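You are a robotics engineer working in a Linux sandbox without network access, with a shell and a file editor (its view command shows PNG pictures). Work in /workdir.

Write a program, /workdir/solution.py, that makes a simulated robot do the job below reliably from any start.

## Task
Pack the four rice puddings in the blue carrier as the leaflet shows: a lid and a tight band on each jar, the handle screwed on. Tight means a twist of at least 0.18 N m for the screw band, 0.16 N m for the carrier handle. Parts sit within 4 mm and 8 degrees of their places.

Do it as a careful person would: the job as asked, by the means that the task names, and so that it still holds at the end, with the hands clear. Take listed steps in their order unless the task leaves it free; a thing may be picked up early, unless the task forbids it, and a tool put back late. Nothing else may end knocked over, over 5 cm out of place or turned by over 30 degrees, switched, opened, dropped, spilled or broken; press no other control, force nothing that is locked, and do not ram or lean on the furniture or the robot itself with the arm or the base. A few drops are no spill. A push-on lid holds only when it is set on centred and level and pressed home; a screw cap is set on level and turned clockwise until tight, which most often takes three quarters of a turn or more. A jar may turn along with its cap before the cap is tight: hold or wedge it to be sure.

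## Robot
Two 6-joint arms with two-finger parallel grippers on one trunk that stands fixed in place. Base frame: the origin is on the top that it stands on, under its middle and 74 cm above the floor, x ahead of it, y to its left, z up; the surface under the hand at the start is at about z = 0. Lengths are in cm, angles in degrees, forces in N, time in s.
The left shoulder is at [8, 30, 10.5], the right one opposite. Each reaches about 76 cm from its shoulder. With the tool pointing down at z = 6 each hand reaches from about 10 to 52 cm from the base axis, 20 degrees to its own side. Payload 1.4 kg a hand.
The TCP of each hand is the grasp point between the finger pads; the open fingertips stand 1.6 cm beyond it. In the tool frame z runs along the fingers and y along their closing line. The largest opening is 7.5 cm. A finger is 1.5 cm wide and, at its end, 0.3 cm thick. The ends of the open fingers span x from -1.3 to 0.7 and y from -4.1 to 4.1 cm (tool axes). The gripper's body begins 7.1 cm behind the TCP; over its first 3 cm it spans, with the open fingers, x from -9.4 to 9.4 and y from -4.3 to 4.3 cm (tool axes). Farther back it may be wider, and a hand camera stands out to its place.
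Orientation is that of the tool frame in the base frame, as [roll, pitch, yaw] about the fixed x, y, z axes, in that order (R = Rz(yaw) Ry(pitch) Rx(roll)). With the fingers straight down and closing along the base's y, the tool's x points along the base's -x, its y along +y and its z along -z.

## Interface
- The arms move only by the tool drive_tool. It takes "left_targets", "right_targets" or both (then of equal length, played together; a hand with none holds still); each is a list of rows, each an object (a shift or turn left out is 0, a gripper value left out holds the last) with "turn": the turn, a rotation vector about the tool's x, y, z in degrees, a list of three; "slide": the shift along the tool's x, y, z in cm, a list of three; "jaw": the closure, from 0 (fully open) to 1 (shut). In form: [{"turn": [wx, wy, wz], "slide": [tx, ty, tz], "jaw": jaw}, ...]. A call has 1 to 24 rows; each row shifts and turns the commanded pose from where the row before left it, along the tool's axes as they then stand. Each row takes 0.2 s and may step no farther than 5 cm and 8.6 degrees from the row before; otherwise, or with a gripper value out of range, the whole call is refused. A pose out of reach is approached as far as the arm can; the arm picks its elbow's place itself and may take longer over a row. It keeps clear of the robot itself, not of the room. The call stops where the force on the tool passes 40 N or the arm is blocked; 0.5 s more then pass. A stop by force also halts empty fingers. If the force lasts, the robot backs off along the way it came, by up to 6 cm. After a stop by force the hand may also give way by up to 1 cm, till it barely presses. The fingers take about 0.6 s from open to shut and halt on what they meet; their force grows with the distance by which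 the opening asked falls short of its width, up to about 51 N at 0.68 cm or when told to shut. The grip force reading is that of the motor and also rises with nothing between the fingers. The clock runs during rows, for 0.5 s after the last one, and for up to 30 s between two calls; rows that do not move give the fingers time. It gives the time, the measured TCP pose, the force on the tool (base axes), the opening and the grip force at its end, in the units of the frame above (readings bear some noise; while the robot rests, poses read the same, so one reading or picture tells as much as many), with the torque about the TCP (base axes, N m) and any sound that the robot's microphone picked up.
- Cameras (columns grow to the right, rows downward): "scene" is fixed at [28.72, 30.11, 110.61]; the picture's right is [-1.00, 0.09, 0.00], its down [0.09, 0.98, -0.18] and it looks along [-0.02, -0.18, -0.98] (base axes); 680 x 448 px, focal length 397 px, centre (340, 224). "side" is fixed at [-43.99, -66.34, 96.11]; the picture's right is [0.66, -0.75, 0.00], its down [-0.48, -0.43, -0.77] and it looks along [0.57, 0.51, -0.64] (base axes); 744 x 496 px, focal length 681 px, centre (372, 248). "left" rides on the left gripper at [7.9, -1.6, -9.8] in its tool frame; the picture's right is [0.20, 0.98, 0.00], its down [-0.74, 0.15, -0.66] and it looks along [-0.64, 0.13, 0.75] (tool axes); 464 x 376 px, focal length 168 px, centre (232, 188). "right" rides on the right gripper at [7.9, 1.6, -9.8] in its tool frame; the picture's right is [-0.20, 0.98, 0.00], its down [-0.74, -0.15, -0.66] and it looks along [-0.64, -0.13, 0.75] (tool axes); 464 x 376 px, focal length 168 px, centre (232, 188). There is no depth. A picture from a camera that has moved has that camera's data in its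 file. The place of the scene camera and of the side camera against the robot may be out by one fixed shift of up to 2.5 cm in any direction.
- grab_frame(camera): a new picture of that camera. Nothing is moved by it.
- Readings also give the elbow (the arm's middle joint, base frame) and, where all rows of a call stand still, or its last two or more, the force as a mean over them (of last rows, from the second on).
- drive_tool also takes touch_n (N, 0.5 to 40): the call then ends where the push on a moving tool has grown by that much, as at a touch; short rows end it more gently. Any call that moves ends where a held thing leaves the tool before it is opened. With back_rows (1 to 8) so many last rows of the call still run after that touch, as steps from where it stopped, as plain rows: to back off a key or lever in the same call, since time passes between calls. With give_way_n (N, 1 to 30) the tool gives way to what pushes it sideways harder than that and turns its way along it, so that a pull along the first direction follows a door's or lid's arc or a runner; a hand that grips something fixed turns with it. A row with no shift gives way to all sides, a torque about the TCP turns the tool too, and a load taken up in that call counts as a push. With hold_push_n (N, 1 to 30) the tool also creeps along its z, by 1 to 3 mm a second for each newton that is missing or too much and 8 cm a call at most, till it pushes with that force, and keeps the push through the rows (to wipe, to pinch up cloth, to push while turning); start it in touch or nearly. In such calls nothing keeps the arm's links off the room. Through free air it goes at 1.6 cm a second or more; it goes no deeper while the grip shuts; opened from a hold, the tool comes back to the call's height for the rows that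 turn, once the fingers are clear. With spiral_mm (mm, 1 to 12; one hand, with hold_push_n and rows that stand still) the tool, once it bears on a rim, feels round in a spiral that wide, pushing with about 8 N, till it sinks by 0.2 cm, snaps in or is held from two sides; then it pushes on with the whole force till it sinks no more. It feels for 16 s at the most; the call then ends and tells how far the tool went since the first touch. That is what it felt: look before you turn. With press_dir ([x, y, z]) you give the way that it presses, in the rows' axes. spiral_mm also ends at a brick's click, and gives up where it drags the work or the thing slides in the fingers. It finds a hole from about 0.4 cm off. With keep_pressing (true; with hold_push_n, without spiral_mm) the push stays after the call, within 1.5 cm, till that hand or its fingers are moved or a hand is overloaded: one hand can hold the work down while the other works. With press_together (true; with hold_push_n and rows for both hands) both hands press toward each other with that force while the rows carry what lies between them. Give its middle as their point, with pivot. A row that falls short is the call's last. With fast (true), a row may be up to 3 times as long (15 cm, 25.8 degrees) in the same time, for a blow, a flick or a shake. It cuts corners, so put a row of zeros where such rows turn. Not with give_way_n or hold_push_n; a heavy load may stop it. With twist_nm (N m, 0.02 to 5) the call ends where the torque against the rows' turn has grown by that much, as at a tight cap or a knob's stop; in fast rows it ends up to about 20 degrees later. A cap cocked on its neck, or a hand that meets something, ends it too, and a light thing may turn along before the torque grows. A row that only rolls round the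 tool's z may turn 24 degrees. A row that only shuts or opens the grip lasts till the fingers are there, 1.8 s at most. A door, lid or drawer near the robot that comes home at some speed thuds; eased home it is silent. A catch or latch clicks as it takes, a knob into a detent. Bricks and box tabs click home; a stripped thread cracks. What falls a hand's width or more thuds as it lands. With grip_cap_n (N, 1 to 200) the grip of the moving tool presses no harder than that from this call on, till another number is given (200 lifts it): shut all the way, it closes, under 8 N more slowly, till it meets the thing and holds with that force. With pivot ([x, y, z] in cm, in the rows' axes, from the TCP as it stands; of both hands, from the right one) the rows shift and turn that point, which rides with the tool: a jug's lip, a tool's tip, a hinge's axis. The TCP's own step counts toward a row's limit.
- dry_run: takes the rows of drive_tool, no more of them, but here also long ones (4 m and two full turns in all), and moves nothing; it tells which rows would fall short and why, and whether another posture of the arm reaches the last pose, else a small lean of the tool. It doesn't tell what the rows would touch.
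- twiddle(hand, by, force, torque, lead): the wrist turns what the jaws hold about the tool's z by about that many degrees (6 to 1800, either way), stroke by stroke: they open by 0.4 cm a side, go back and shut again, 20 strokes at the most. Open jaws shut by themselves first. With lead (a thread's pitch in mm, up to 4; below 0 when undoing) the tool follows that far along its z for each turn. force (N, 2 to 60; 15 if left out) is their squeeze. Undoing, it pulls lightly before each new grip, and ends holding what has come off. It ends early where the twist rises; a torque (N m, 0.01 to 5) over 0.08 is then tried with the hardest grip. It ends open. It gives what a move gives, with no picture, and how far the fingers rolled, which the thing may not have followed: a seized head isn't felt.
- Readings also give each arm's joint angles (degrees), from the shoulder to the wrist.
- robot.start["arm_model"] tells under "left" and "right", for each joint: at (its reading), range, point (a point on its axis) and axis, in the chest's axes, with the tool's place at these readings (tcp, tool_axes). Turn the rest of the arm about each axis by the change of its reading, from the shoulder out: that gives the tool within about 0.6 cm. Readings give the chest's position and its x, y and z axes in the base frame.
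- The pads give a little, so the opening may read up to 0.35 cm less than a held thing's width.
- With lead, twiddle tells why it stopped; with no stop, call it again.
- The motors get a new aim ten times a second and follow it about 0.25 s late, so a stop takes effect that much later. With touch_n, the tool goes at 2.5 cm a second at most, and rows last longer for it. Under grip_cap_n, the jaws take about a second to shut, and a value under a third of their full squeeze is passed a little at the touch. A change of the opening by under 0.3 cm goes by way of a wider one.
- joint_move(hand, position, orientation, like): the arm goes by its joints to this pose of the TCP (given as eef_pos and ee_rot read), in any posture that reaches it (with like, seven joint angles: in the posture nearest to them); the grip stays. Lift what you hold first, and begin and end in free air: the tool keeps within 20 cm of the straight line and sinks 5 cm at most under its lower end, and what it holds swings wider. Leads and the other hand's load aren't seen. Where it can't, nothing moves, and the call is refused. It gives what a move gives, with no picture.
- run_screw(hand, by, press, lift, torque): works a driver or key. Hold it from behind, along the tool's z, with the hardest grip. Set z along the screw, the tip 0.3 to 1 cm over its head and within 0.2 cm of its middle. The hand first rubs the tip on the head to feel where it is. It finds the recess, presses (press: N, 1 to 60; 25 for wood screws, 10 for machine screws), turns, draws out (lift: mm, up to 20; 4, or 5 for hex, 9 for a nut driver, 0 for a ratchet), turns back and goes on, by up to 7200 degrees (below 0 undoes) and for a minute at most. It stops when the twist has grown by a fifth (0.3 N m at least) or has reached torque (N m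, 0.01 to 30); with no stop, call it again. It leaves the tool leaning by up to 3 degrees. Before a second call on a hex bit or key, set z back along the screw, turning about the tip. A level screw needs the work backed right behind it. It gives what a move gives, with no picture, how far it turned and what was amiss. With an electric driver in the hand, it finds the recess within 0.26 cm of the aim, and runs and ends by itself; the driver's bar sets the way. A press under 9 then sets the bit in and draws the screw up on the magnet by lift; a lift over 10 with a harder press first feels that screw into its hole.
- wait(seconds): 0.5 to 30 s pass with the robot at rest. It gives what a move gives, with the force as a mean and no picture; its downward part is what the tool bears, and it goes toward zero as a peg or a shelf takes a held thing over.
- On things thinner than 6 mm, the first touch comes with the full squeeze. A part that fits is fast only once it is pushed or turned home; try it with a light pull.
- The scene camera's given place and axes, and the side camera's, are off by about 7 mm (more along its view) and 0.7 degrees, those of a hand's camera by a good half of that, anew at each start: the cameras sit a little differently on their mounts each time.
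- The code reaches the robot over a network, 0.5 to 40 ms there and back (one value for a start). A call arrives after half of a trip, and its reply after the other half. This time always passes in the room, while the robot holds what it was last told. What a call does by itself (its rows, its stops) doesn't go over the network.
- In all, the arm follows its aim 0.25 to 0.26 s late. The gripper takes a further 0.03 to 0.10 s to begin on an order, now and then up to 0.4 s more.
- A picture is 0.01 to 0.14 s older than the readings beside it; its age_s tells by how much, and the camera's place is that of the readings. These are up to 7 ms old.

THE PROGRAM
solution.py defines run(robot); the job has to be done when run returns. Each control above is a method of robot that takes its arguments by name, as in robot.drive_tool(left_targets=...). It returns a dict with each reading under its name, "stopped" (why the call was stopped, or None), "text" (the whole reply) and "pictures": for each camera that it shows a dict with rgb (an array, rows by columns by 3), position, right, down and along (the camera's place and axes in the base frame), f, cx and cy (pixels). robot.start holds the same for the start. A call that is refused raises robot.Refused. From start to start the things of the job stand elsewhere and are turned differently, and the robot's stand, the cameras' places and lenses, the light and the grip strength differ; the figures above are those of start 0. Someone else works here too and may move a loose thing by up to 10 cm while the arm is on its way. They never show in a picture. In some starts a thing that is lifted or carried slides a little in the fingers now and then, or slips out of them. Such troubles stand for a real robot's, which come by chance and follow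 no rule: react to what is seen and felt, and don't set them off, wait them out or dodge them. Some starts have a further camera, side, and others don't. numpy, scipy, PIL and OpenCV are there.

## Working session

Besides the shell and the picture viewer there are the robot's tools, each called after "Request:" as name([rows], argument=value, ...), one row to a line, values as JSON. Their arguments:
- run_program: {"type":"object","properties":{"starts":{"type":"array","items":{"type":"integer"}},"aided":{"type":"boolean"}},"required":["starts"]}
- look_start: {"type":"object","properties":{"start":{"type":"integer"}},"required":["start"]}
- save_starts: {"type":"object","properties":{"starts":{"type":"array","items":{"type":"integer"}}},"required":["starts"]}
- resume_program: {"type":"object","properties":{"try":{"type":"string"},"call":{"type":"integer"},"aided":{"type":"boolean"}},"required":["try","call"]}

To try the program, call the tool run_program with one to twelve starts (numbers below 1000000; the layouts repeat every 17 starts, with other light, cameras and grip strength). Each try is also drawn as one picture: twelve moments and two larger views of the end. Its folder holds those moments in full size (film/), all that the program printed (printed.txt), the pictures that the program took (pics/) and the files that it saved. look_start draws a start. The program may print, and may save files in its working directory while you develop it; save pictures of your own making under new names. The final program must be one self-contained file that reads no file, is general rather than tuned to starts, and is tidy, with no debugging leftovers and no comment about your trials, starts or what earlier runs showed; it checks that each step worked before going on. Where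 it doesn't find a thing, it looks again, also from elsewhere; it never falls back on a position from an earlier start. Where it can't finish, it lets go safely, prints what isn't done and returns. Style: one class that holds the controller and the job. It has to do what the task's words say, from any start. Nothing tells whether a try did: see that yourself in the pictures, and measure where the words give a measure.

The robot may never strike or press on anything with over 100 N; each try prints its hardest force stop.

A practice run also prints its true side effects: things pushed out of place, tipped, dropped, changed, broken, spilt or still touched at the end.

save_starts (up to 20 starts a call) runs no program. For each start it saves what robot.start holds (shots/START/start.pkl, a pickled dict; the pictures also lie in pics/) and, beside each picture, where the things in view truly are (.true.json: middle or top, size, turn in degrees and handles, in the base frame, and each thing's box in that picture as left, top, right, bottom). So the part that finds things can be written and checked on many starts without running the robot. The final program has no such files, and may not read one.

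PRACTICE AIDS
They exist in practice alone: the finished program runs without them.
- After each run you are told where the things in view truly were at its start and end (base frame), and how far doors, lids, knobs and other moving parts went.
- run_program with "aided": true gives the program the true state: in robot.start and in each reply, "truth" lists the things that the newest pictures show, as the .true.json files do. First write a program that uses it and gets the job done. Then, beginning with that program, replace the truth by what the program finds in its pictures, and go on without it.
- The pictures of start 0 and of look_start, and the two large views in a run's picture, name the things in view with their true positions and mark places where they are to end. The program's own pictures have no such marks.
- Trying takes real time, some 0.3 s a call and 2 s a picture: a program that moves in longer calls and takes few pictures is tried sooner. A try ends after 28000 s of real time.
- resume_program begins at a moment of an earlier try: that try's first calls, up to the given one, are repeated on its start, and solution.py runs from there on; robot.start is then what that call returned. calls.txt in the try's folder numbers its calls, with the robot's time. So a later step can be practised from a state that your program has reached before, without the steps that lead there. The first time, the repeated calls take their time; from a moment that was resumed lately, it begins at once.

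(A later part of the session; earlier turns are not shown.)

Request:
resume_program(try="035_start102", call=111, aided=true)

```text
start 102: the program ran to its end; ended at 242 s after 82 calls; force stops 0; side effects: none; picture: runs/036_start102/film.png
truly, at the start (base frame, cm): jar carrier middle [30.3, 11.9, 2.0], turned 25.0 degrees; pudding jar middle [21.5, 51.1, 4.3], turned 44.0 degrees; pudding jar lid middle [45.8, -11.0, 2.1], turned 97.0 degrees; pudding jar middle [41.8, 41.2, 4.3], turned 89.0 degrees; pudding jar lid middle [43.7, -23.9, 2.1], turned 23.0 degrees; pudding jar middle [32.7, 53.4, 4.3], turned 130.0 degrees; pudding jar lid middle [48.0, 9.4, 1.1], turned 31.0 degrees; pudding jar middle [38.8, 31.4, 4.3], turned 103.0 degrees; pudding jar lid middle [20.6, -6.1, 1.8], turned -106.0 degrees; screw band middle [35.2, -6.1, 1.8], turned 111.0 degrees; screw band middle [53.9, -14.0, 0.8], turned -3.0 degrees; screw band middle [29.4, -23.3, 1.8], turned -87.0 degrees; screw band middle [16.1, -20.0, 0.8], turned 177.0 degrees; carrier handle middle [36.1, -38.2, 1.7], turned 2.0 degrees; pudding board middle [33.4, 43.4, 0.5], turned -112.0 degrees; lid board middle [35.5, -16.0, 1.0], turned -90.0 degrees
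truly, at the end (base frame, cm): jar carrier middle [30.3, 11.9, 2.0], turned 25.0 degrees; pudding jar middle [21.5, 51.1, 4.3], turned 44.0 degrees; pudding jar lid middle [45.8, -11.0, 2.1], turned 97.0 degrees; pudding jar middle [44.4, 37.5, 4.3], turned 136.0 degrees; pudding jar lid middle [43.7, -23.9, 2.1], turned 23.0 degrees; pudding jar middle [36.4, 9.5, 4.3], turned 25.0 degrees; pudding jar lid middle [48.0, 9.4, 1.1], turned 31.0 degrees; pudding jar middle [39.1, 24.3, 3.1], turned -112.0 degrees; pudding jar lid middle [20.6, -6.1, 1.8], turned -106.0 degrees; screw band middle [35.2, -6.1, 1.8], turned 111.0 degrees; screw band middle [53.9, -14.0, 0.8], turned -3.0 degrees; screw band middle [29.4, -23.3, 1.8], turned -87.0 degrees; screw band middle [16.1, -20.0, 0.8], turned 177.0 degrees; carrier handle middle [36.1, -38.2, 1.7], turned 2.0 degrees; napkin middle [34.4, -48.1, 1.9], its own corners [[37.2, -40.3, 0.1], [42.2, -48.4, 0.1], [32.9, -59.1, 0.1], [26.0, -52.5, 0.1]], 26% lying open; pudding board middle [33.4, 43.4, 0.5], turned -112.0 degrees
real 132 cpu 41
```

```bash
cd /workdir; cp final_035.py solution.py; cat runs/036*/log.txt | cut -c1-420; ls runs/036*; sed -n '/^def grip/,/^[A-Z]/p' src/d_kinds.py
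```

```text
 242 #82 STOCK bo(34,-16 t0 0.82) bo(31,44 t0 0.73) ha(34,-32 t86 0.71) ja(19,51 t0 0.74) ja(36,28 t100 0.70) ja(42,38 t0 0.67) li(46,10 t0 0.88) li(19,-6 t28 0.85) li(44,-11 t0 0.84) li(42,-24 t0 0.81) ba(33,-6 t0 0.84) ba(14,-20 t0 0.83) ba(28,-23 t0 0.80) ba(52,-14 t0 0.74) cpu 35 [np.int64(15), np.int64(16)]
cal.pkl
calls.pkl
calls.txt
clutter.npy
film
film.png
log.txt
pics
printed.txt
solution.py
views.pkl
def grip(height, lean, width, cost=0.0, pad=(.25, 0, 1.6), yaw=0, final=True):
    """A way to hold a thing: this point of the pads lies on its axis, and the tool leans from that axis.

    A grip that isn't final serves only to move or turn the thing over, not to seat it.
    """
    return Record(pose=along(Z, height) @ about(Z, yaw * DEG) @ about(Y, (180 - lean) * DEG) @ shift(np.negative(pad)),
                  lean=lean, width=width, opening=min(width + (2.2 if height > 1 else 1.75), 7.45),
                  cost=cost + min(((lean - 20) / 20) ** 2, 2), final=final)


def tip_grips(height, width):
    """Ways to hold a flat thing with the very tips of the fingers. Those that lean far serve in awkward places."""
    return [grip(height + abs(lean) / 130, lean, width, pad=(.25 if lean >= 0 else -.35, 0, 1.6), final=0 <= lean < 40)
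            for lean in (-45, -28, -15, 0, 10, 18, 26, 34, 43, 55)]


# What is known of each kind of thing:
#   tone, faint     its colour, and the contrast at which its edges begin to count
#   pieces          its shape for the eye
#   solids          its shape for the hand: half length, half width, corner radius, bottom, top
#   grips, yaws     how it can be held
#   slack           how loosely its pose in the fingers is known
#   squeeze, rise   the jaws' force on it, and the length of the fingers' way out
#   tumbles, rolls  the tilts and turns at which it may lie after a fall; it can be laid down at the first tilt
#   footing         the edge on which it rocks, and the tilt from which it surely rights itself
#   base, seats     what it goes on, and where in the carrier
#   entry           the height at which it meets a seat
#   caught          how far aside, how high and how tilted it lies when it has caught on a seat's edge
#   pitch, travel   of its thread
DECK = 2.7
```

```bash
cd /workdir && ls && wc -l src/*.py && cat mk.sh && cat tail.py 2>/dev/null || cat src/tail.py
```

```text
__pycache__
calfit.py
calmodel.py
dev.py
e1.py
e2.py
e3.py
e4.py
e5.py
ed.py
exp5.py
exp6.py
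exp7.py
exp8.py
fake.py
fall
final_019.py
final_024.py
final_029.py
final_035.py
holds.pkl
kin.py
lg.sh
lids.pkl
mk.sh
o.pkl
o1.txt
o2.txt
off11.py
off3.py
old
pics
pool.pkl
puts.pkl
runs
scenes.pkl
seats0.pkl
seats1.pkl
shots
sm.py
solution.py
src
src_014
src_015
src_017
src_019
src_024
src_029
src_035
src_ctx3
start0
t1.py
t10.py
t11.py
t12.py
t13.py
t14.py
t15.py
t16.py
t17.py
t18.py
t19.py
t2.py
t20.py
t21.py
t22.py
t23.py
t24.py
t25.py
t26.py
t27.py
t28.py
t3.py
t30.py
t31.py
t32.py
t33.py
t34.py
t35.py
t36.py
t37.py
t38.py
t39.py
t4.py
t40.py
t41.py
t42.py
t43.py
t44.py
t45.py
t46.py
t47.py
t48.py
t49.py
t5.py
t50.py
t51.py
t52.py
t53.py
t54.py
t55.py
t56.py
t57.py
t58.py
t59.py
t6.py
t60.py
t61.py
t62.py
t63.py
t64.py
t65.py
t66.py
t67.py
t68.py
t69.py
t7.py
t70.py
t71.py
t72.py
t73.py
t74.py
t75.py
t76.py
t77.py
t78.py
t79.py
t8.py
t80.py
t81.py
t82.py
t9.py
tail.py
truth.py
v
xcore.py
  190 src/a_kin.py
   54 src/b_view.py
  120 src/c_fit.py
  170 src/d_kinds.py
  112 src/e_cal.py
  240 src/f_find.py
  253 src/g_plan.py
  564 src/h_job.py
 1703 total
#!/bin/bash
cd /workdir; if [ "$1" = final ]; then cat src/*.py > solution.py; else cat src/*.py tail.py > solution.py; fi; python -m py_compile solution.py


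# ================= dev only
import pickle, time, traceback
np.set_printoptions(precision=2, suppress=True, linewidth=250)
NAMES = {'jar': 'pudding jar', 'lid': 'pudding jar lid', 'band': 'screw band', 'handle': 'carrier handle', 'carrier': 'jar carrier'}
DROPS = []; SEED = 0; BREAK = False; COCK = []; RESUME = 'look'
class Spy:
    def __init__(s, robot, job): s.robot = robot; s.start = robot.start; s.Refused = robot.Refused; s.job = job; s.n = 0; s.r = robot.start; s.truth = None; s.calls = []
    def __getattr__(s, name):
        def f(**k):
            drop = name == 'drive_tool' and s.job.dropping
            if drop:
                arm = s.job.dropping; s.job.dropping = None; rows = k[arm.name + '_targets']; at = int(s.job.chance.uniform(.15, .9) * (len(rows) - 1))
                rows = [dict(row) for row in rows[:at + 3]][:20]; rows[min(at, len(rows) - 1)]['jaw'] = max(0, 1 - (arm.gap + .7) / 7.5)
                k = {arm.name + '_targets': rows + [{'slide': [0, 0, 0]}] * 2 + [{'jaw': 1}]}
            r = getattr(s.robot, name)(**k); s.n += 1
            if drop: r['stopped'] = 'injected'; s.job.log('DROP at row', at, place(arm.tool))
            if name == 'grab_frame': s.truth = r.get('truth')
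            elif name == 'dry_run': s.dry = r['text']
            else:
                s.r = r; s.calls.append((k, {a: b for a, b in r.items() if a not in ('pictures', 'truth', 'text')}))
                extra = [l for l in r['text'].split('\n') if not l.startswith(('t:', 'left_', 'right_', 'chest')) and 'joints allow' not in l and 'stops so far' not in l and 'mean' not in l]
                if extra and 'torque grew' not in extra[0]: s.job.log('   !', str(extra)[:90])
            return r
        return f
class Dev(PuddingPacker):
    def __init__(s, robot):
        s.out = open('log.txt', 'w'); s.saved = []; s.G = None; s.moves = []
        s.dropping = None; s.chance = np.random.default_rng(SEED + int(1000 * sum(robot.start['left_eef_pos']))); s.picks = {}
        s.drops = {(name, int(s.chance.integers(1, 1 + (1 if name == 'handle' else 4)))) for name in DROPS}
        s.lowered = {}; s.cock = {name: int(s.chance.choice([2, 4, 4])) for name in COCK}
        super().__init__(Spy(robot, s))
    def swing(s, *routes, **k):
        arm = routes[0][0]
        if arm.hold and (key := (arm.hold.thing.kind.name, s.picks.get(arm.hold.thing.kind.name))) in s.drops: s.drops.remove(key); s.dropping = arm
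        return super().swing(*routes, **k)
    def log(s, *a): print('%4.0f #%d' % (s.robot.r['t'], s.robot.n), *a, file=s.out, flush=True)
    def tr(s, kind, pose):
        "truth minus belief, both relative to the carrier"
        T = s.robot.truth
        if not T: return ''
        tc = [t for t in T if t['name'] == 'jar carrier']
        if tc and (s.G is None or norm(place(pose)[:2] - place(s.carrier.pose)[:2]) < 9):
            tc = tc[0]; C = s.carrier.pose
            G = shift(place(C)) @ about(Z, ((yaw_of(C) / DEG - tc['yaw'] + 45) % 90 - 45) * DEG) @ shift([-tc['centre'][0], -tc['centre'][1], 0])
            if s.G is None: s.G = G
        else: G = s.G
        L = [t for t in T if t['name'] == NAMES[kind.name]]
        if G is None or not L: return 'truth?'
        m = place(pose @ along(Z, kind.height / 2)); t = min(L, key=lambda t: norm(carry(G, np.array([t['centre']]))[0] - m))
        return 'TRUE d%s z%.1f tilt %s yaw %s' % (carry(G, np.array([t['centre']]))[0] - m, t['centre'][2], t['tilt'], t['yaw'])
    def drive(s, paths, **k):
        pre = [(a.aim, a.joints) for a, _ in paths]; r = super().drive(paths, **k)
        for (a, p), b in zip(paths, pre): s.moves.append(dict(arm=a.name, aim0=b[0], q0=b[1], path=solve_joints(p[np.linspace(0, len(p) - 1, 30).astype(int)]), q=a.joints, k=k, r=r, n=s.robot.n, gap=a.gap, by=traceback.extract_stack()[-3].name))
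        return r
    def look(s, arm):
        v = super().look(arm); v.truth = s.robot.truth; d = dict(vars(v), arm=arm.name, open=None, truth=s.robot.truth, n=s.robot.n, by=traceback.extract_stack()[-2].name, things=[(t.kind.name, t.pose, t.seat) for t in s.things])
        with open('views.pkl', 'ab') as f: pickle.dump(d, f)
        return v
    def take_stock(s, views):
        t0 = time.process_time(); super().take_stock(views)
        pickle.dump([dict(errors=a.errors, mount=a.mount, white=a.white) for a in s.arms], open('cal.pkl', 'wb')); np.save('clutter.npy', s.clutter)
        s.log('STOCK', ' '.join('%s(%.0f,%.0f t%.0f %.2f)' % (t.kind.name[:2], *place(t.pose)[:2], tilt_of(t.pose) / DEG, t.score) for t in s.things[1:] if t.seat is None), 'cpu %.0f' % (time.process_time() - t0), [sum(v.arm is a and getattr(v, 'miss', 9) < 6 for v in views) for a in s.arms])
        T = {(t['name'], tuple(np.round(t['centre']))): t for v in views for t in v.truth or []}
        if s.G is not None:
            for t in T.values():
                k = [k for k in PARTS if NAMES[k.name] == t['name']]; p = carry(s.G, np.array([t['centre']]))[0]
                if k and not any(o.kind is k[0] and norm(middle_of(o) - p) < .8 and abs(tilt_of(o.pose) / DEG - t['tilt']) < 10 for o in s.things): s.log('   UNFOUND', k[0].name, p, 'tilt', t['tilt'], 'yaw', t['yaw'])
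    def locate_carrier(s, views):
        old = s.carrier.pose; f = super().locate_carrier(views); d = step_of(inv(old) @ f.pose)
        s.log('  carrier %.2f n%d' % (f.score, f.count), place(f.pose) - place(old), '%.1f' % (d[5] / DEG), [(t['centre'], t['yaw']) for t in s.robot.truth or [] if t['name'] == 'jar carrier']); return f
    def sights(s, views, thing): s.seen = thing; return super().sights(views, thing)
    def measured(s, f): thing = s.seen; s.seen = None; s.log('  measure', thing.kind.name, '%.2f n%d' % (f.score, f.count), place(f.pose) - place(thing.pose), 'tilt %.1f' % (tilt_of(f.pose) / DEG), s.tr(thing.kind, f.pose))
    seen = None
    def measure_hold(s, view, hold):
        f = super().measure_hold(view, hold); d = step_of(hold.grip.pose @ hold.pose)
        s.log('  hold %.2f n%d' % (f.score, f.count), d[:3], (d[3:] / DEG).round(1), 'gap', view.gap, 'tilt %.1f' % (tilt_of(f.pose) / DEG), s.tr(hold.thing.kind, f.pose)); return f
    def pick(s, move):
        s.log('PICK', move.thing.kind.name, move.arm.name, 'lean', move.grip.lean, 'cost %.1f' % move.cost, place(move.thing.pose), 't%.0f' % (tilt_of(move.thing.pose) / DEG), 'seat', move.goal.seat, place(move.goal.pose), 't%.0f' % (tilt_of(move.goal.pose) / DEG), (motor_joints(move.arm, move.thing.pose @ about(Z, move.yaw) @ move.grip.pose) / DEG).round()); return super().pick(move)
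    def take_hold(s, arm, thing, grip, tool):
        try: return super().take_hold(arm, thing, grip, tool)
        finally: s.picks[thing.kind.name] = s.picks.get(thing.kind.name, 0) + (thing.seat is None); s.log('  grip', arm.gap, s.robot.r[arm.name + '_finger_force'], place(arm.tool) - place(tool))
    def glide(s, arm, tool, **k):
        r = super().glide(arm, tool, **k)
        if s.goal is not None: s.log('    low cmd %.2f' % (tool[2, 3] - s.goal[2, 3]), place(arm.tool) - place(s.goal), 'F', s.robot.r[arm.name + '_contact_force'])
        return r
    def follow(s, arm, tools, **k):
        r = super().follow(arm, tools, **k)
        if s.goal is not None: s.log('    stir', place(arm.tool) - place(s.goal), 'F', s.robot.r[arm.name + '_contact_force'])
        return r
    goal = None
    def lower(s, arm, tool, *a, **k):
        name = arm.hold.thing.kind.name
        if name in COCK and carrier_edge(a[0], s.things) < 0:
            s.lowered[name] = s.lowered.get(name, 0) + 1
            if s.lowered[name] == s.cock[name]:
                off, up = {'lid': (.38, .4), 'jar': (.55, 1.7), 'band': (.6, .9)}[name]
                tool = shift(about(Z, s.chance.uniform(0, 6.28))[:3, 0] * off + up * Z) @ tool; s.log('DROP cocked', name)
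                s.glide(arm, along(Z, .7) @ tool, pace=.1); s.glide(arm, tool, pace=.08); return True
        s.goal = tool
        try: r = super().lower(arm, tool, *a, **k); s.log('  lower', r); return r
        finally: s.goal = None
    def stroke(s, arm, thing, *a):
        r = super().stroke(arm, thing, *a); s.log('  stroke', arm.name, r[0] and r[0][:12], '%.0f total %.0f' % (r[1] / DEG, (thing.kind.travel - thing.height) / thing.kind.pitch * 360), 'z %.2f' % arm.tool[2, 3], 'M', s.robot.r[arm.name + '_wrist_torque'], 'F', s.robot.r[arm.name + '_contact_force'], arm.gap); return r
    def can_swing(s, arm, p):
        r = super().can_swing(arm, p)
        if not r: s.log('   dry', s.robot.dry[27:110])
        return r
    def check_seat(s, views, thing):
        r = super().check_seat(views, thing)
        if not r: s.log('  NOT SEATED', thing.kind.name, thing.seat)
        return r
    def breakaway(s, thing):
        kind, axis, options = thing.kind, shift(place(thing.pose)), []
        for arm in s.arms:
            room = s.room(arm, *stacked_at(s.things, axis))
            for grip in (grip for grip in kind.grips if grip.final):
                yaws = longest_stroke(room, arm, axis, grip.pose, grip.opening)
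                options += [(min(len(yaws), 32) - 3 * grip.cost, arm, grip, yaws[len(yaws) // 2] - 25 * DEG)] if len(yaws) > 12 else []
        _, arm, grip, start = max(options, key=lambda o: o[0]); s.park(arm.other)
        if not s.travel(arm, hover_over(arm, axis @ about(Z, start) @ grip.pose, axis, kind.rise), grip.opening): return
        s.locate_carrier([s.look(arm)]); axis = shift(place(thing.pose))
        s.take_hold(arm, thing, grip, axis @ about(Z, start) @ grip.pose); M = []; L = []; A = np.r_[0:24:2, 24:60:6]
        for a, b in zip(A, A[1:]):
            s.follow(arm, axis @ about(Z, start + np.linspace(a, b, 50) * DEG) @ grip.pose, pace=.1, trust=0)
            M.append(s.robot.r[arm.name + '_wrist_torque'][2]); L.append(((start + b * DEG - yaw_of(arm.tool @ inv(grip.pose))) / DEG + 180) % 360 - 180)
        s.log('BREAK', kind.name, arm.name, 'Mz', np.array(M), 'lag', np.round(L, 1))
        s.set_jaws(arm, grip.opening, kind.squeeze); s.withdraw(arm, kind.rise)
    def finale(s):
        T = {(t['name'], tuple(np.round(t['centre']))): t for v in s.tour() for t in v.truth or []}
        s.log('END', {k: sorted(t['centre'][2] for t in T.values() if t['name'] == n) for k, n in NAMES.items()})
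        for thing in s.seated(HANDLE) + s.seated(BAND)[::2]: s.breakaway(thing)
        s.clear_hands()
    def advance(s, kind):
        try: super().advance(kind)
        except Exception as e: s.log('SETBACK', repr(e)); raise
def run(robot):
    t = time.time(); job = Dev(robot)
    def spied(g):
        def f(*a):
            r = g(*a)
            if job.seen: job.measured(r)
            return r
        return f
    globals().update(fit_loose=spied(fit_loose), fit_seated=spied(fit_seated))
    try:
        if RESUME: job.handled.add('jar')
        job.prepare() if RESUME == 'look' else job.run()
        if BREAK: job.finale()
    finally:
        pickle.dump((job.robot.calls, job.moves), open('calls.pkl', 'wb')); print('real %.0f cpu %.0f' % (time.time() - t, time.process_time()))
```

```bash
cd /workdir && cat src/g_plan.py
```

```text
# ------------------------------------------------------------------------------------- planning

STRETCHED = -36 * DEG
TABLE_AND_TRUNK = (200, 200, 0, -50, -.2), (0, 0, 5.2, 0, 9), (0, 0, 3.6, 0, 14), (0, 0, 2.3, 0, 90)
OWN_SOLIDS = (3.1, 7.8, 0, -11, -5.5), (3.7, 2.7, 0, -5, 4.5), (2.8, 1.5, 0, -2.9, 26)


def room_around(arm, things, clutter):
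    """What an arm has to keep clear of."""
    solids = [(np.eye(4), solid) for solid in TABLE_AND_TRUNK]
    solids += [(thing.pose, solid) for thing in things for solid in thing.kind.solids]
    solids += [(thing.pose @ along(Y, peg), (0, 0, .4, 0, 2))
               for thing in things if thing.kind is BOARD for peg in (-9, 9)]
    solids += [(shift(centre), (0, 0, radius + 2, -radius - 2, radius + 2))
               for centre, radius in zip(*arm_balls(arm.other, arm.other.parked, 4)) if not .2 < radius < 1.7]
    solids += [(arm.other.base, (0, 0, 4.5, -11, 5)), (arm.other.base, (3.6, 10, .5, -11, -3.5)),
               (arm.base, (3.6, 10, 0, -11, -10))]
    poses, sizes = (np.array(column, np.float32) for column in zip(*solids))
    return Record(poses=poses, sizes=sizes, clutter=clutter)


def solid_gap(points, solid):
    """How far points, given in a solid's frame, lie outside it."""
    length, width, radius, bottom, top = solid
    x, y, z = abs(points[..., 0]) - length, abs(points[..., 1]) - width, points[..., 2]
    side = np.sqrt(x.clip(0) ** 2 + y.clip(0) ** 2) + np.maximum(x, y).clip(None, 0) - radius
    level = np.maximum(bottom - z, z - top)
    return np.sqrt(side.clip(0) ** 2 + level.clip(0) ** 2) + np.maximum(side, level).clip(None, 0)


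def distances(room, points):
    """How far each point lies from the nearest solid."""
    flat = points.reshape(-1, 3).astype(np.float32)
    nearest = np.full(len(flat), 12, np.float32)
    for pose, solid in zip(room.poses, room.sizes):
        nearest = np.minimum(nearest, solid_gap((flat - place(pose)) @ pose[:3, :3], solid))
    return nearest.reshape(points.shape[:-1])


def clutter_at(room, points):
    cells = (points - np.r_[TABLE_LOW, 0]) / CLUTTER_CELL - .5
    return map_coordinates(room.clutter, np.moveaxis(cells, -1, 0), order=1, mode='nearest')


def own_gap(arm, joints, gap):
    """How near the hand comes to its own arm's foot, shoulder and upper link."""
    frames, balls = link_frames(joints * arm.mirror), hand_balls(gap, LEFT_CAMERA)
    centres = carry(frames[..., 6, :, :], balls[..., :3])
    local = [centres] + [carry(inv(frames[..., link, :, :]), centres) for link in (0, 1)]
    return (np.min([*map(solid_gap, local, OWN_SOLIDS)], 0) - balls[..., 3]).min(-1)


def crowding(room, arm, joints, gap, margin, load=None):
    """For a list of postures: the narrowest gap, and a cost for all that is nearer than the margin."""
    centres, radii = arm_balls(arm, joints, gap)
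    centres, radii = centres[:, :-3], (radii + .7 * (radii > 1))[:-3]
    if load is not None:
        centres, radii = np.hstack([centres, carry(true_tool(arm, joints), load)]), np.r_[radii, 0 * load[:, 0]]
    own = np.minimum(own_gap(arm, joints, gap), own_gap(arm, joints + arm.errors[ZEROS], gap) + .2)
    worst = np.sort(distances(room, centres) - radii, axis=1)[:, :12]
    clear = (clutter_at(room, centres) - radii).min(1)
    pinch = clutter_at(room, centres[:, [0, len(FINGER_BALLS)]].mean(1))
    soft = (1 - clear).clip(0) ** 2 / 4 + 4 * (1.5 - pinch).clip(0, 2) ** 2 + (1.7 - own / 1.5).clip(0) ** 2
    return np.minimum(worst[:, 0], own), ((1 - worst / margin).clip(0) ** 2).sum(1) + soft


def joint_path(arm, postures):
    """A dense path of motor poses from an arm's aim through some postures."""
    postures = [solve_joints(arm.aim), *postures]
    legs = [np.linspace(a, b, 2 + int(abs(a - b).max() / (.1 * DEG)))[1:] for a, b in zip(postures, postures[1:])]
    return np.concatenate([[arm.aim], tool_frame(np.vstack(legs))])


def rows_along(path, pace, most=np.inf):
    """Rows that follow a dense path in even steps; at a pace of 1 they are nearly as long as a row may be."""
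    steps = step_of(inv(path[:-1]) @ path[1:])
    run = np.r_[0, np.cumsum(np.maximum(norm(steps[:, :3], axis=1) / 4.4, norm(steps[:, 3:], axis=1) / (7.8 * DEG)))]
    marks = np.searchsorted(run, np.linspace(0, run[-1], int(min(1 + run[-1] / pace, most)), endpoint=False))
    poses = path[np.r_[marks, -1]]
    return [{'slide': step[:3].tolist(), 'turn': (step[3:] / DEG).tolist()}
            for step in step_of(inv(poses[:-1]) @ poses[1:])]


def way_out(pose):
    """The direction in which a thing that lies so is lifted."""
    return pose[:3, 2] if tilt_of(pose) < 45 * DEG else Z


def tool_costs(room, arm, tools, gaps, lift):
    """How awkward each tool pose is, along with the way up from it; infinite if it can't be done."""
    costs = np.where(carry(tools, hand_balls(4)[:, :3])[..., 2].min(-1) > 0, 0, np.inf)
    for offset in (0 * lift, lift):
        able = np.isfinite(costs)
        joints = motor_joints(arm, shift(offset) @ tools[able])
        spare = joint_room(joints) / DEG
        more = np.where(spare > 1, (1 - spare / 10).clip(0) ** 2, np.inf)
        swing, _, elbow, _, _, roll = joints.T / DEG
        more += ((abs(swing) - 80).clip(0) / 15) ** 2 + ((-15 - elbow).clip(0) / 25) ** 2 + (roll / 148) ** 2
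        if (spare > 1).any():
            narrowest, cost = crowding(room, arm, joints[spare > 1], (gaps * able)[able][spare > 1], 1.0)
            more[spare > 1] += np.where(narrowest > .2, cost, np.inf)
        costs[able] += more
    return costs


def grip_choices(room, arm, kind, poses):
    """For each of a kind's grips, its cost and its best yaw at a thing that lies so."""
    tools = poses[..., None, None, :, :] @ about(Z, kind.yaws) @ np.array([[each.pose] for each in kind.grips])
    costs = tool_costs(room, arm, tools, np.array([[each.opening] for each in kind.grips]), 2 * Z)
    for failed in arm.failures:
        costs += 6 * np.exp(-norm(step_of(inv(failed) @ tools) / [2, 2, 2, .25, .25, .25], axis=-1))
    return costs.min(-1), kind.yaws[costs.argmin(-1)]


def raised(arm, tool, offset):
    """The joints for a shifted tool, leaning outward as far as the wrist needs; None if out of reach."""
    sideways = unit(np.cross(place(tool) - place(arm.base), Z))
    leans = np.r_[0:50:2, -2:-30:-2] * DEG
    joints = motor_joints(arm, shift(place(tool) + offset) @ about(sideways, leans) @ shift(-place(tool)) @ tool)
    return next(iter(joints[joint_room(joints) > .5 * DEG]), None)


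def hover_over(arm, tool, pose, rise):
    """The joints for a hand that is about to grip a thing: above it, and drawn back along the fingers."""
    up = way_out(pose)
    back = up - tool[:3, 2]
    return raised(arm, tool, rise * back / max(back @ up, 1))


def ladder(arm, joints):
    """A posture, and those that raise its tool rung by rung."""
    rungs, tool = [joints], true_tool(arm, joints)
    while len(rungs) < 8 and (higher := raised(arm, tool, 3 * len(rungs) * Z)) is not None:
        rungs.append(higher)
    return rungs


def find_paths(room, arm, goal, gap, load=None, upright=None):
    """Ways to a posture, the best first: up, across and down. A load's upright axis is kept near the vertical."""
    ups, downs, found = ladder(arm, arm.joints), ladder(arm, goal), []
    ways = grid(range(len(ups)), range(len(downs)), (0, -7, 7, -14, 14), (0, 8)).astype(int)
    efforts = abs(ways) @ (.8, .8, .35, .6)
    for effort, (up, down, bulge, arch) in zip(np.sort(efforts), ways[efforts.argsort()]):
        if len(found) > 25 or (len(found) > 5 and effort > min(cost for cost, _ in found)):
            break
        middle = true_tool(arm, (ups[up] + downs[down]) / 2)
        middle = raised(arm, middle, bulge * unit((place(middle) - place(arm.base)) * [1, 1, 0]) + arch * Z)
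        path = [joints for joints in (*ups[:up + 1], middle, *downs[down::-1]) if joints is not None]
        legs = [np.linspace(a, b, 2 + int(abs(a - b).max() / (3 * DEG)))[1:] for a, b in zip(path, path[1:])]
        dense = np.vstack([arm.joints, *legs])
        narrowest, costs = crowding(room, arm, dense, gap, 2.5, load)
        if upright is not None:
            tilts = np.arccos(true_tool(arm, dense)[:, 2, :3] @ upright * .9999) / DEG
            costs += ((tilts - max(10, tilts[0], tilts[-1])).clip(0) / 12) ** 2
        if narrowest.min() > min(narrowest[0], narrowest[-1], 1) - .7:
            found.append((costs[1:-1].sum() + 100 * (.5 - narrowest[1:-1]).clip(0).sum() + effort, path[1:]))
    return [path for _, path in sorted(found, key=lambda way: way[0])]


def longest_stroke(room, arm, axis, holding, gap):
    """The yaws, falling, over which a hand can turn clockwise round an upright axis in this grip."""
    yaws = np.arange(360, 0, -5) * DEG
    joints = motor_joints(arm, axis @ about(Z, yaws) @ holding)
    able = (joint_room(joints) > 2 * DEG) & (abs(joints[:, 5]) < 100 * DEG) & (joints[:, 2] > STRETCHED + 2 * DEG)
    if able.any():
        able[able] = crowding(room, arm, joints[able], gap, 1.0)[0] > .5
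    order = np.roll(np.arange(len(yaws)), -able.argmin())
    runs = [run[able[run]] for run in np.split(order, np.flatnonzero(~able[order]))]
    return np.unwrap(yaws[max(runs, key=len)])[:37]


def free_spots(room, things, arm):
    """Level, empty places in an arm's reach, where a thing can be set down to grip it anew."""
    spots = []
    for spot in grid(np.arange(16, 47, 3), np.arange(-45, 46, 3), (0,)):
        outside = board_edge(spot, things)[0]
        spot = spot + (outside < 0) * Z
        around = spot + grid((-3, 0, 3), (-3, 0, 3), (1.5,))
        if (abs(outside) > 4.5 and 18 < norm(spot - place(arm.base)) < 55
                and all(norm(spot - other) > 5.5 for other in spots)
                and distances(room, around).min() > 1.6 and clutter_at(room, around).min() > 4):
            spots.append(spot)
    return spots


def set_downs(arm, kind, spot):
    """Ways to leave a thing at a spot: each is a pose of rest, with the poses of release and their costs.

    What is let go aslant on an edge rights itself; it may also be laid on its side.
    """
    away, (edge, steepest) = spot - place(arm.base), kind.footing
    level = shift(spot) @ about(Z, np.arctan2(away[1], away[0]))
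    yaws, shares = np.vstack([(0, 0), grid(QUARTERS, (.35, .7, 1))]).T
    aslant = about(Z, yaws) @ along(X, edge) @ about(Y, shares * steepest * DEG) @ along(X, -edge)
    aslant = along(Z, -carry(aslant, corners_of(kind))[..., 2].min(1)) @ aslant
    for roll in kind.rolls:
        rest = level @ about(Z, roll * DEG)
        yield rest, rest @ aslant, 4 * shares + 2 * (shares > 0)
    for yaw, roll in grid((-110, 110, -60, 60), kind.rolls):
        poses = level @ [tumbled(kind, yaw, kind.tumbles[0] + more, roll) for more in (0, 7)]
        yield poses[0], poses, np.array([3.0, 4.0]) + 2 * (abs(yaw) < 90)


def stacked_at(things, pose):
    return [thing for thing in things if thing.seat is not None and norm((place(thing.pose) - place(pose))[:2]) < 2]


def without(things, *left_out):
    return [thing for thing in things if not any(thing is each for each in left_out)]


def choose_move(arms, things, clutter, movers, targets):
    """The best move of one of the movers to one of the targets, or to a spot from where it can go on.

    With no targets, any spot where it stands upright will do.
    """
    kind, leaving = movers[0].kind, movers if len(movers) == 1 else []
    extra = np.array([each.cost for each in kind.grips])

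    def choices(arm, poses, *ignored):
        return grip_choices(room_around(arm, without(things, *ignored), clutter), arm, kind, poses)

    def cheapest(picks, places):
        moves = [Record(cost=costs.min(), arm=arm, thing=thing, goal=goal,
                        grip=kind.grips[costs.argmin()], yaw=yaws[costs.argmin()])
                 for arm, thing, (pick_costs, yaws) in picks for hand, goal, place_costs in places if hand is arm
                 for costs in [pick_costs + place_costs + extra]]
        return min(moves, key=lambda move: move.cost, default=Record(cost=np.inf))

    def seat_costs(arm, pose):
        """Jars go to the far pockets first, so that they needn't be carried over each other."""
        costs = choices(arm, pose @ along(Z, kind.travel), *stacked_at(things, pose), *leaving)[0]
        costs += .12 * max(0, 48 - norm(place(pose) - place(arm.base))) * (kind is JAR)
        return np.where([each.final for each in kind.grips], costs, np.inf)

    picks = [(arm, thing, choices(arm, thing.pose, thing, *stacked_at(things, thing.pose)))
             for arm in arms for thing in movers]
    seats = [(arm, Record(seat=seat, pose=pose), seat_costs(arm, pose))
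             for arm in arms for seat, pose in targets.items()]
    move = cheapest(picks, seats)
    for arm in arms:
        easiest = min((costs + extra).min() for hand, _, (costs, _) in picks if hand is arm)
        for spot in free_spots(room_around(arm, things, clutter), things, arm):
            for rest, poses, costs in set_downs(arm, kind, spot) if easiest + 7 < move.cost else ():
                onward = cheapest([(hand, None, choices(hand, rest)) for hand in arms], seats).cost + 4
                onward = min(onward, 14) if not is_level(rest) else onward if targets else 4
                if easiest + onward + costs.min() < move.cost:
                    stops = [(arm, Record(seat=None, pose=pose, rest=rest), own + cost + onward)
                             for pose, own, cost in zip(poses, choices(arm, poses)[0], costs)]
                    move = min(move, cheapest(picks, stops), key=lambda move: move.cost)
    return move if move.cost < 45 else None
```

```bash
cd /workdir && sed -n 1,300p src/h_job.py
```

```text
# -------------------------------------------------------------------------------------- the job

# Postures of the left arm; the right one mirrors them.
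RAISED = np.array([0, 10, -15, 70, 0, 0]) * DEG
PARKED = np.array([32, -35, 15, 65, 0, 0]) * DEG
SURVEY = np.array([[-20, 0, 8, 65, -35, -85], [-10, -25, 15, 80, -40, -40], [-25, 0, -10, 80, -25, -10],
                   [-30, 5, -10, 70, -15, 40], [-30, 2, 5, 75, 35, 90], [6, -15, 23, 75, 35, 90],
                   [5, -10, 10, 75, 30, 95], [11, 10, -15, 80, 0, 55], [10, -5, 0, 75, -35, -40],
                   [25, -10, 18, 70, -35, -85]]) * DEG
TIGHT = 0.26  # N m: well over the 0.18 and 0.16 that are asked, as the reading includes some friction
PATIENCE, SETBACK = 45, 4


class PuddingPacker:
    """Drives the two arms and does the job. A step that doesn't work out raises RuntimeError."""

    def __init__(self, robot):
        self.robot = robot
        self.setbacks = RuntimeError, ValueError, robot.Refused
        self.dice = np.random.default_rng(0)
        self.carrier = Record(kind=CARRIER, pose=None, seat=None)
        self.things = [self.carrier]
        self.clutter = None
        self.handled = set()
        self.arms = []
        for name, side in (('left', 1), ('right', -1)):
            mirror = np.array([side, 1, 1, 1, side, side])
            foot = np.multiply(robot.start['arm_model'][name]['point'][0], [1, 1, 0])
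            self.arms.append(Record(name=name, mirror=mirror, parked=PARKED * mirror, base=shift(foot + 10.5 * Z),
                                    errors=USUAL_ERRORS, mount=None, joints=np.zeros(6), play=np.zeros(6),
                                    hold=None, failures=[]))
        self.absorb(robot.start)
        for arm, other in zip(self.arms, self.arms[::-1]):
            arm.other, arm.aim = other, arm.read

    # ---- moving

    def absorb(self, reply):
        for arm in self.arms:
            turn = Rotation.from_euler('xyz', reply[arm.name + '_ee_rot'], degrees=True).as_rotvec()
            arm.read = inv(arm.base) @ shift(reply[arm.name + '_eef_pos']) @ spin(turn)
            joints = solve_joints(arm.read)
            arm.play = np.clip(arm.play + (joints - arm.joints) / (.15 * DEG), -1, 1)
            arm.joints, arm.gap = joints, reply[arm.name + '_grip_width']
            arm.tool = true_tool(arm, arm.joints, arm.play)

    def drive(self, paths, pace=1.0, trust=.55, **limits):
        """Leads arms along dense paths of motor poses, and gives the reason if they don't get there.

        The aim is the pose that the standing command would give in free air; trust says how far
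        the reading at the end corrects it.
        """
        rows = {arm.name + '_targets': rows_along(path, pace) for arm, path in paths}
        count, trouble = 1 + max(map(len, rows.values())), None
        rows = {name: own + [{'slide': [0, 0, 0]}] * (count - len(own)) for name, own in rows.items()}
        for first in range(0, count, 24):
            reply = self.robot.drive_tool(**{name: own[first:first + 24] for name, own in rows.items()}, **limits)
            self.absorb(reply)
            trouble = reply['stopped'] or ('out of reach' if 'out of reach' in reply['text'] else None)
            if trouble:
                break
        for arm, path in paths:
            arm.aim = arm.read if trouble else path[-1] @ pose_of(trust * step_of(inv(path[-1]) @ arm.read))
            if arm.hold and arm.gap < arm.hold.grip.width - .8:
                name, arm.hold = arm.hold.thing.kind.name, None
                raise RuntimeError(f'the {name} has slipped out')
        return trouble

    def swing(self, *routes, **options):
        """Moves arms by their joints; each route is an arm and its postures."""
        return self.drive([(arm, joint_path(arm, postures)) for arm, postures in routes], trust=.25, **options)

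    def can_swing(self, arm, postures):
        rows = rows_along(joint_path(arm, postures), .5, most=24)
        return 'fall short' not in self.robot.dry_run(**{arm.name + '_targets': rows})['text']

    def glide(self, arm, tool, **options):
        """Moves the tool in a straight line."""
        step = step_of(inv(arm.aim) @ tool_frame(motor_joints(arm, tool)))
        return self.drive([(arm, arm.aim @ pose_of(np.linspace(0, step, 200)))], **options)

    def follow(self, arm, tools, **options):
        return self.drive([(arm, np.concatenate([[arm.aim], tool_frame(motor_joints(arm, tools))]))], **options)

    def room(self, arm, *ignored):
        return room_around(arm, without(self.things, *ignored), self.clutter)

    def travel(self, arm, goal, gap=None, onward=()):
        """Takes the hand, with what it holds, over everything to a posture, from which it must be able to go onward.

        Tells whether there was a way.
        """
        hold = arm.hold
        if goal is None:
            return False
        if gap is not None:
            self.ready_jaws(arm, gap)
        if hold:
            load = carry(hold.pose, corners_of(hold.thing.kind)[::4])
            upright = hold.pose[:3, 2] if hold.thing.kind is JAR else None
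            paths = find_paths(self.room(arm, hold.thing), arm, goal, arm.gap, load, upright)
        else:
            paths = find_paths(self.room(arm), arm, goal, arm.gap)
        path = next((path for path in paths[:6] if self.can_swing(arm, [*path, *onward])), None)
        if path and self.swing((arm, path), pace=.55 if hold else 1):
            raise RuntimeError(f'the {arm.name} hand was stopped on its way')
        return bool(path)

    def park(self, arm):
        if abs(arm.joints - arm.parked).max() > 5 * DEG and not self.travel(arm, arm.parked):
            self.swing((arm, [np.r_[arm.joints[0], RAISED[1:]], arm.parked]), pace=.5)

    def withdraw(self, arm, rise, pose=np.eye(4)):
        """Draws the hand up and back from a thing that lies so."""
        joints = hover_over(arm, arm.tool, pose, rise)
        if joints is not None:
            self.glide(arm, true_tool(arm, joints), pace=.3, trust=.25)

    def set_jaws(self, arm, gap, squeeze=200):
        rows = [{'jaw': float(np.clip(1 - gap / 7.5, 0, 1))}, {'slide': [0, 0, 0]}]
        self.absorb(self.robot.drive_tool(**{arm.name + '_targets': rows}, grip_cap_n=squeeze))

    def ready_jaws(self, arm, gap):
        """Sets empty jaws ahead of a move, as a dry run judges by the jaws as they stand."""
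        if abs(arm.gap - gap) > .25:
            self.set_jaws(arm, gap)

    # ---- looking

    def look(self, arm):
        picture = self.robot.grab_frame(camera=arm.name)['pictures'][arm.name]
        if arm.mount is None:
            turn = Rotation.from_matrix(np.transpose([picture[key] for key in ('right', 'down', 'along')]))
            arm.mount = inv(arm.base @ arm.read) @ shift(picture['position']) @ spin(turn.as_rotvec())
        view = Record(arm=arm, image=np.ascontiguousarray(picture['rgb'], np.uint8), focal=picture['f'],
                      centre=np.array([picture['cx'], picture['cy']]) - .5,
                      joints=arm.joints, play=arm.play, gap=arm.gap)
        aim_view(view)
        view.open = open_pixels(view)
        return view

    def tour(self):
        """Views of the whole table; no two tours look from quite the same places."""
        for arm in self.arms:
            self.ready_jaws(arm, 7.5)
        views = []
        postures = SURVEY + self.dice.uniform([-3, -4, -3, -6, -6, -12], [2, 0, 0, 2, 6, 12], SURVEY.shape) * DEG
        for pair in [*zip(postures, np.roll(postures, -5, axis=0)), (PARKED, PARKED)]:
            if self.swing(*[(arm, [joints * arm.mirror]) for arm, joints in zip(self.arms, pair)]):
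                raise RuntimeError('an arm was stopped while looking round')
            views += [self.look(arm) for arm in self.arms]
        return views

    def circle_carrier(self, arm):
        """Views of the carrier from postures that differ as much as they can."""
        sample_view, views = self.look(arm), []
        for joints in carrier_postures(sample_view, self.carrier.pose, self.dice) + [arm.parked]:
            for lift in np.array([0, 4, 8, 12]) * DEG:
                middle = (arm.joints + joints) / 2 - [0, lift, lift, 0, 0, 0]
                centres, radii = arm_balls(arm, np.linspace([arm.joints, joints], middle, 6), 7.5)
                if (centres[..., 2] - radii)[..., :-3].min() > 14.8:
                    break
            if self.swing((arm, [middle, joints])):
                raise RuntimeError('an arm was stopped while looking at the carrier')
            views.append(self.look(arm))
        return views

    def prepare(self):
        """Finds the carrier, calibrates the arms on it and takes stock."""
        self.swing(*[(arm, [np.r_[arm.joints[0], RAISED[1:]]]) for arm in self.arms])
        views = self.tour()
        for arm in self.arms:
            arm.white = white_of([view for view in views if view.arm is arm])
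        self.carrier.pose = spot_carrier(views)
        for arm in self.arms:
            views += self.circle_carrier(arm)
        self.carrier.pose = calibrate(self.arms, views, self.carrier.pose)
        if min(sum(view.arm is arm and view.miss < 6 for view in views) for arm in self.arms) < 7:
            raise RuntimeError('the carrier was not seen well enough')
        self.take_stock(views)

    def seated(self, kind=None):
        return [thing for thing in self.things if thing.seat is not None and (kind is None or thing.kind is kind)]

    def seat_pose(self, kind, seat):
        return self.carrier.pose @ shift(kind.seats[seat])

    def seat(self, thing, seat, height):
        """Notes that a thing is in a seat, and how high it still stands on its thread."""
        thing.seat, thing.height, thing.done = seat, height, not thing.kind.pitch
        thing.pose = self.seat_pose(thing.kind, seat) @ along(Z, max(height, 0))

    def loose(self):
        return [thing for thing in self.things if is_part(thing) and thing.seat is None]

    def is_covered(self, thing):
        """Tells whether what goes on a seated thing lies on it, if only aslant."""
        return any(norm(middle_of(other) - place(self.seat_pose(other.kind, thing.seat)) - Z) < 2.3
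                   for other in self.things if is_part(other) and other.kind.base is thing.kind)

    def locate_carrier(self, views):
        """Measures where the carrier stands now, along with what is in it."""
        old, parts = self.carrier.pose, [thing for thing in self.things if is_part(thing)]
        sights = [sight_of(view, CARRIER, parts) for view in views]
        sights += [sight_of(view, shown_kind(thing), in_front(view, middle_of(thing), parts), inv(old) @ thing.pose)
                   for view in views for thing in self.seated() if not (thing.kind is LID and self.is_covered(thing))]
        fit = fit_pose(sights, old, (.2, .2, .06, .15, .15, 1.2), (4, 3, 2, 1.2, 1))
        if fit.count < 50:
            return fit
        if fit.score < .45 and len(views) > 1:
            guess = spot_carrier(views, place(old) - 25, place(old) + 25)
            guess = max(guess @ about(Z, QUARTERS), key=lambda pose: pose[:3, 0] @ old[:3, 0])
            sights = [sight_of(sight.view, sight.kind, (), sight.offset) for sight in sights]
            fit = fit_pose(sights, guess, (3, 3, .06, .15, .15, 10), (9, 7, 5, 3, 2, 1.2, 1))
        elif fit.score < .45:
            raise RuntimeError('the carrier is not where it was')
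        self.carrier.pose = shift(place(fit.pose) * [1, 1, 0]) @ about(Z, yaw_of(fit.pose))
        for thing in self.seated():
            thing.pose = self.carrier.pose @ inv(old) @ thing.pose
        return fit

    def sights(self, views, thing):
        others = without(self.things, thing)
        return [sight_of(view, shown_kind(thing), in_front(view, middle_of(thing), others)) for view in views]

    def check_seat(self, views, thing):
        """Tells whether a thing is seen to sit level and at the right depth in its place."""
        fit = fit_seated(self.sights(views, thing), thing)
        offset = place(fit.pose) - place(thing.pose)
        return (fit.score > .52 and norm(offset[:2]) < .6 and abs(offset[2]) < .3 + .2 * thing.kind.entry
                and tilt_of(fit.pose) < 6 * DEG)

    def enlist(self, found):
        """Adds the surest of the things found, so far as they are missing and not in each other's place."""
        for thing in sorted(found, key=lambda thing: -thing.score):
            kind, thing.seat, thing.riders = thing.kind, None, []
            rivals = [other for other in self.things[1:]
                      if is_part(other) == is_part(thing) and (other.seat is None or other.kind is kind)]
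            apart = all(norm(middle_of(other) - middle_of(thing)) > (20 if kind is BOARD else 3.5) for other in rivals)
            if self.missing(kind) and apart:
                for seat in self.open_seats(kind) if is_part(thing) else ():
                    offset = place(thing.pose) - place(self.seat_pose(kind, seat))
                    if norm(offset - kind.travel / 2 * Z) < .7 and tilt_of(thing.pose) < 5 * DEG:
                        self.seat(thing, seat, np.clip(offset[2], 0, kind.travel))
                thing.stray = bool(kind.name in self.handled and carrier_edge(middle_of(thing), self.things) < 4.5)
                self.things.append(thing)

    def missing(self, kind):
        return kind.count - sum(thing.kind is kind for thing in self.things)

    def take_stock(self, views):
        """Finds all that lies loose; what has been handled may also have fallen over."""
        self.things = [self.carrier] + self.seated()
        for kind in (BOARD, HANDLE, JAR, LID, BAND):
            if self.missing(kind):
                found = find_all(views, kind, self.things, guesses(views, kind, self.things))
                if kind.name in self.handled:
                    seats = [self.seat_pose(kind, seat) for seat in self.open_seats(kind)]
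                    places = [[pose, *cocked(kind, pose)] for pose in seats]
                    places += [perched(kind, jar) for jar in self.seated(JAR) if kind.base is not CARRIER]
                    places += fallen_guesses(views, kind, self.things, found)
                    found += find_all(views, kind, self.things, places)
                self.enlist(found)
        self.clutter = clutter_distances(views, self.things)

    def survey(self):
        """Looks round, takes stock and checks what is on top in each seat. What isn't right there is sought anew."""
        views, packed = self.tour(), self.seated()
        self.things = [self.carrier] + packed
        self.locate_carrier(best_views(views, middle_of(self.carrier)))
        self.take_stock(views)
        while amiss := [thing for thing in packed if not self.is_covered(thing)
                        and not self.check_seat(best_views(views, middle_of(thing)), thing)]:
            self.things, packed = without(self.things, *amiss), without(packed, *amiss)
            self.take_stock(views)

    # ---- handling

    def take_hold(self, arm, thing, grip, tool):
        """Brings the open fingers round a thing and grips it."""
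        for attempt in range(4):
            miss = place(arm.tool) - place(tool)
            if (norm(miss[:2]) < .25 and abs(miss[2]) < .3) or self.glide(arm, tool, pace=.12, touch_n=14):
                break
            if attempt and norm(place(arm.tool) - place(tool)) > norm(miss) - .05:
                break
        if norm(place(arm.tool) - place(tool)) < .8:
            self.set_jaws(arm, 0, thing.kind.squeeze)
        if abs(arm.gap - grip.width) > .45:
            self.set_jaws(arm, grip.opening, thing.kind.squeeze)
            arm.failures.append(tool)
            raise RuntimeError(f'the fingers missed the {thing.kind.name}')

    def pick(self, move):
        """Lifts a thing. The hand stays empty if the move has to be planned anew."""
        arm, thing, grip, kind = move.arm, move.thing, move.grip, move.thing.kind
        planned = thing.pose @ about(Z, move.yaw) @ grip.pose
        self.park(arm.other)
```

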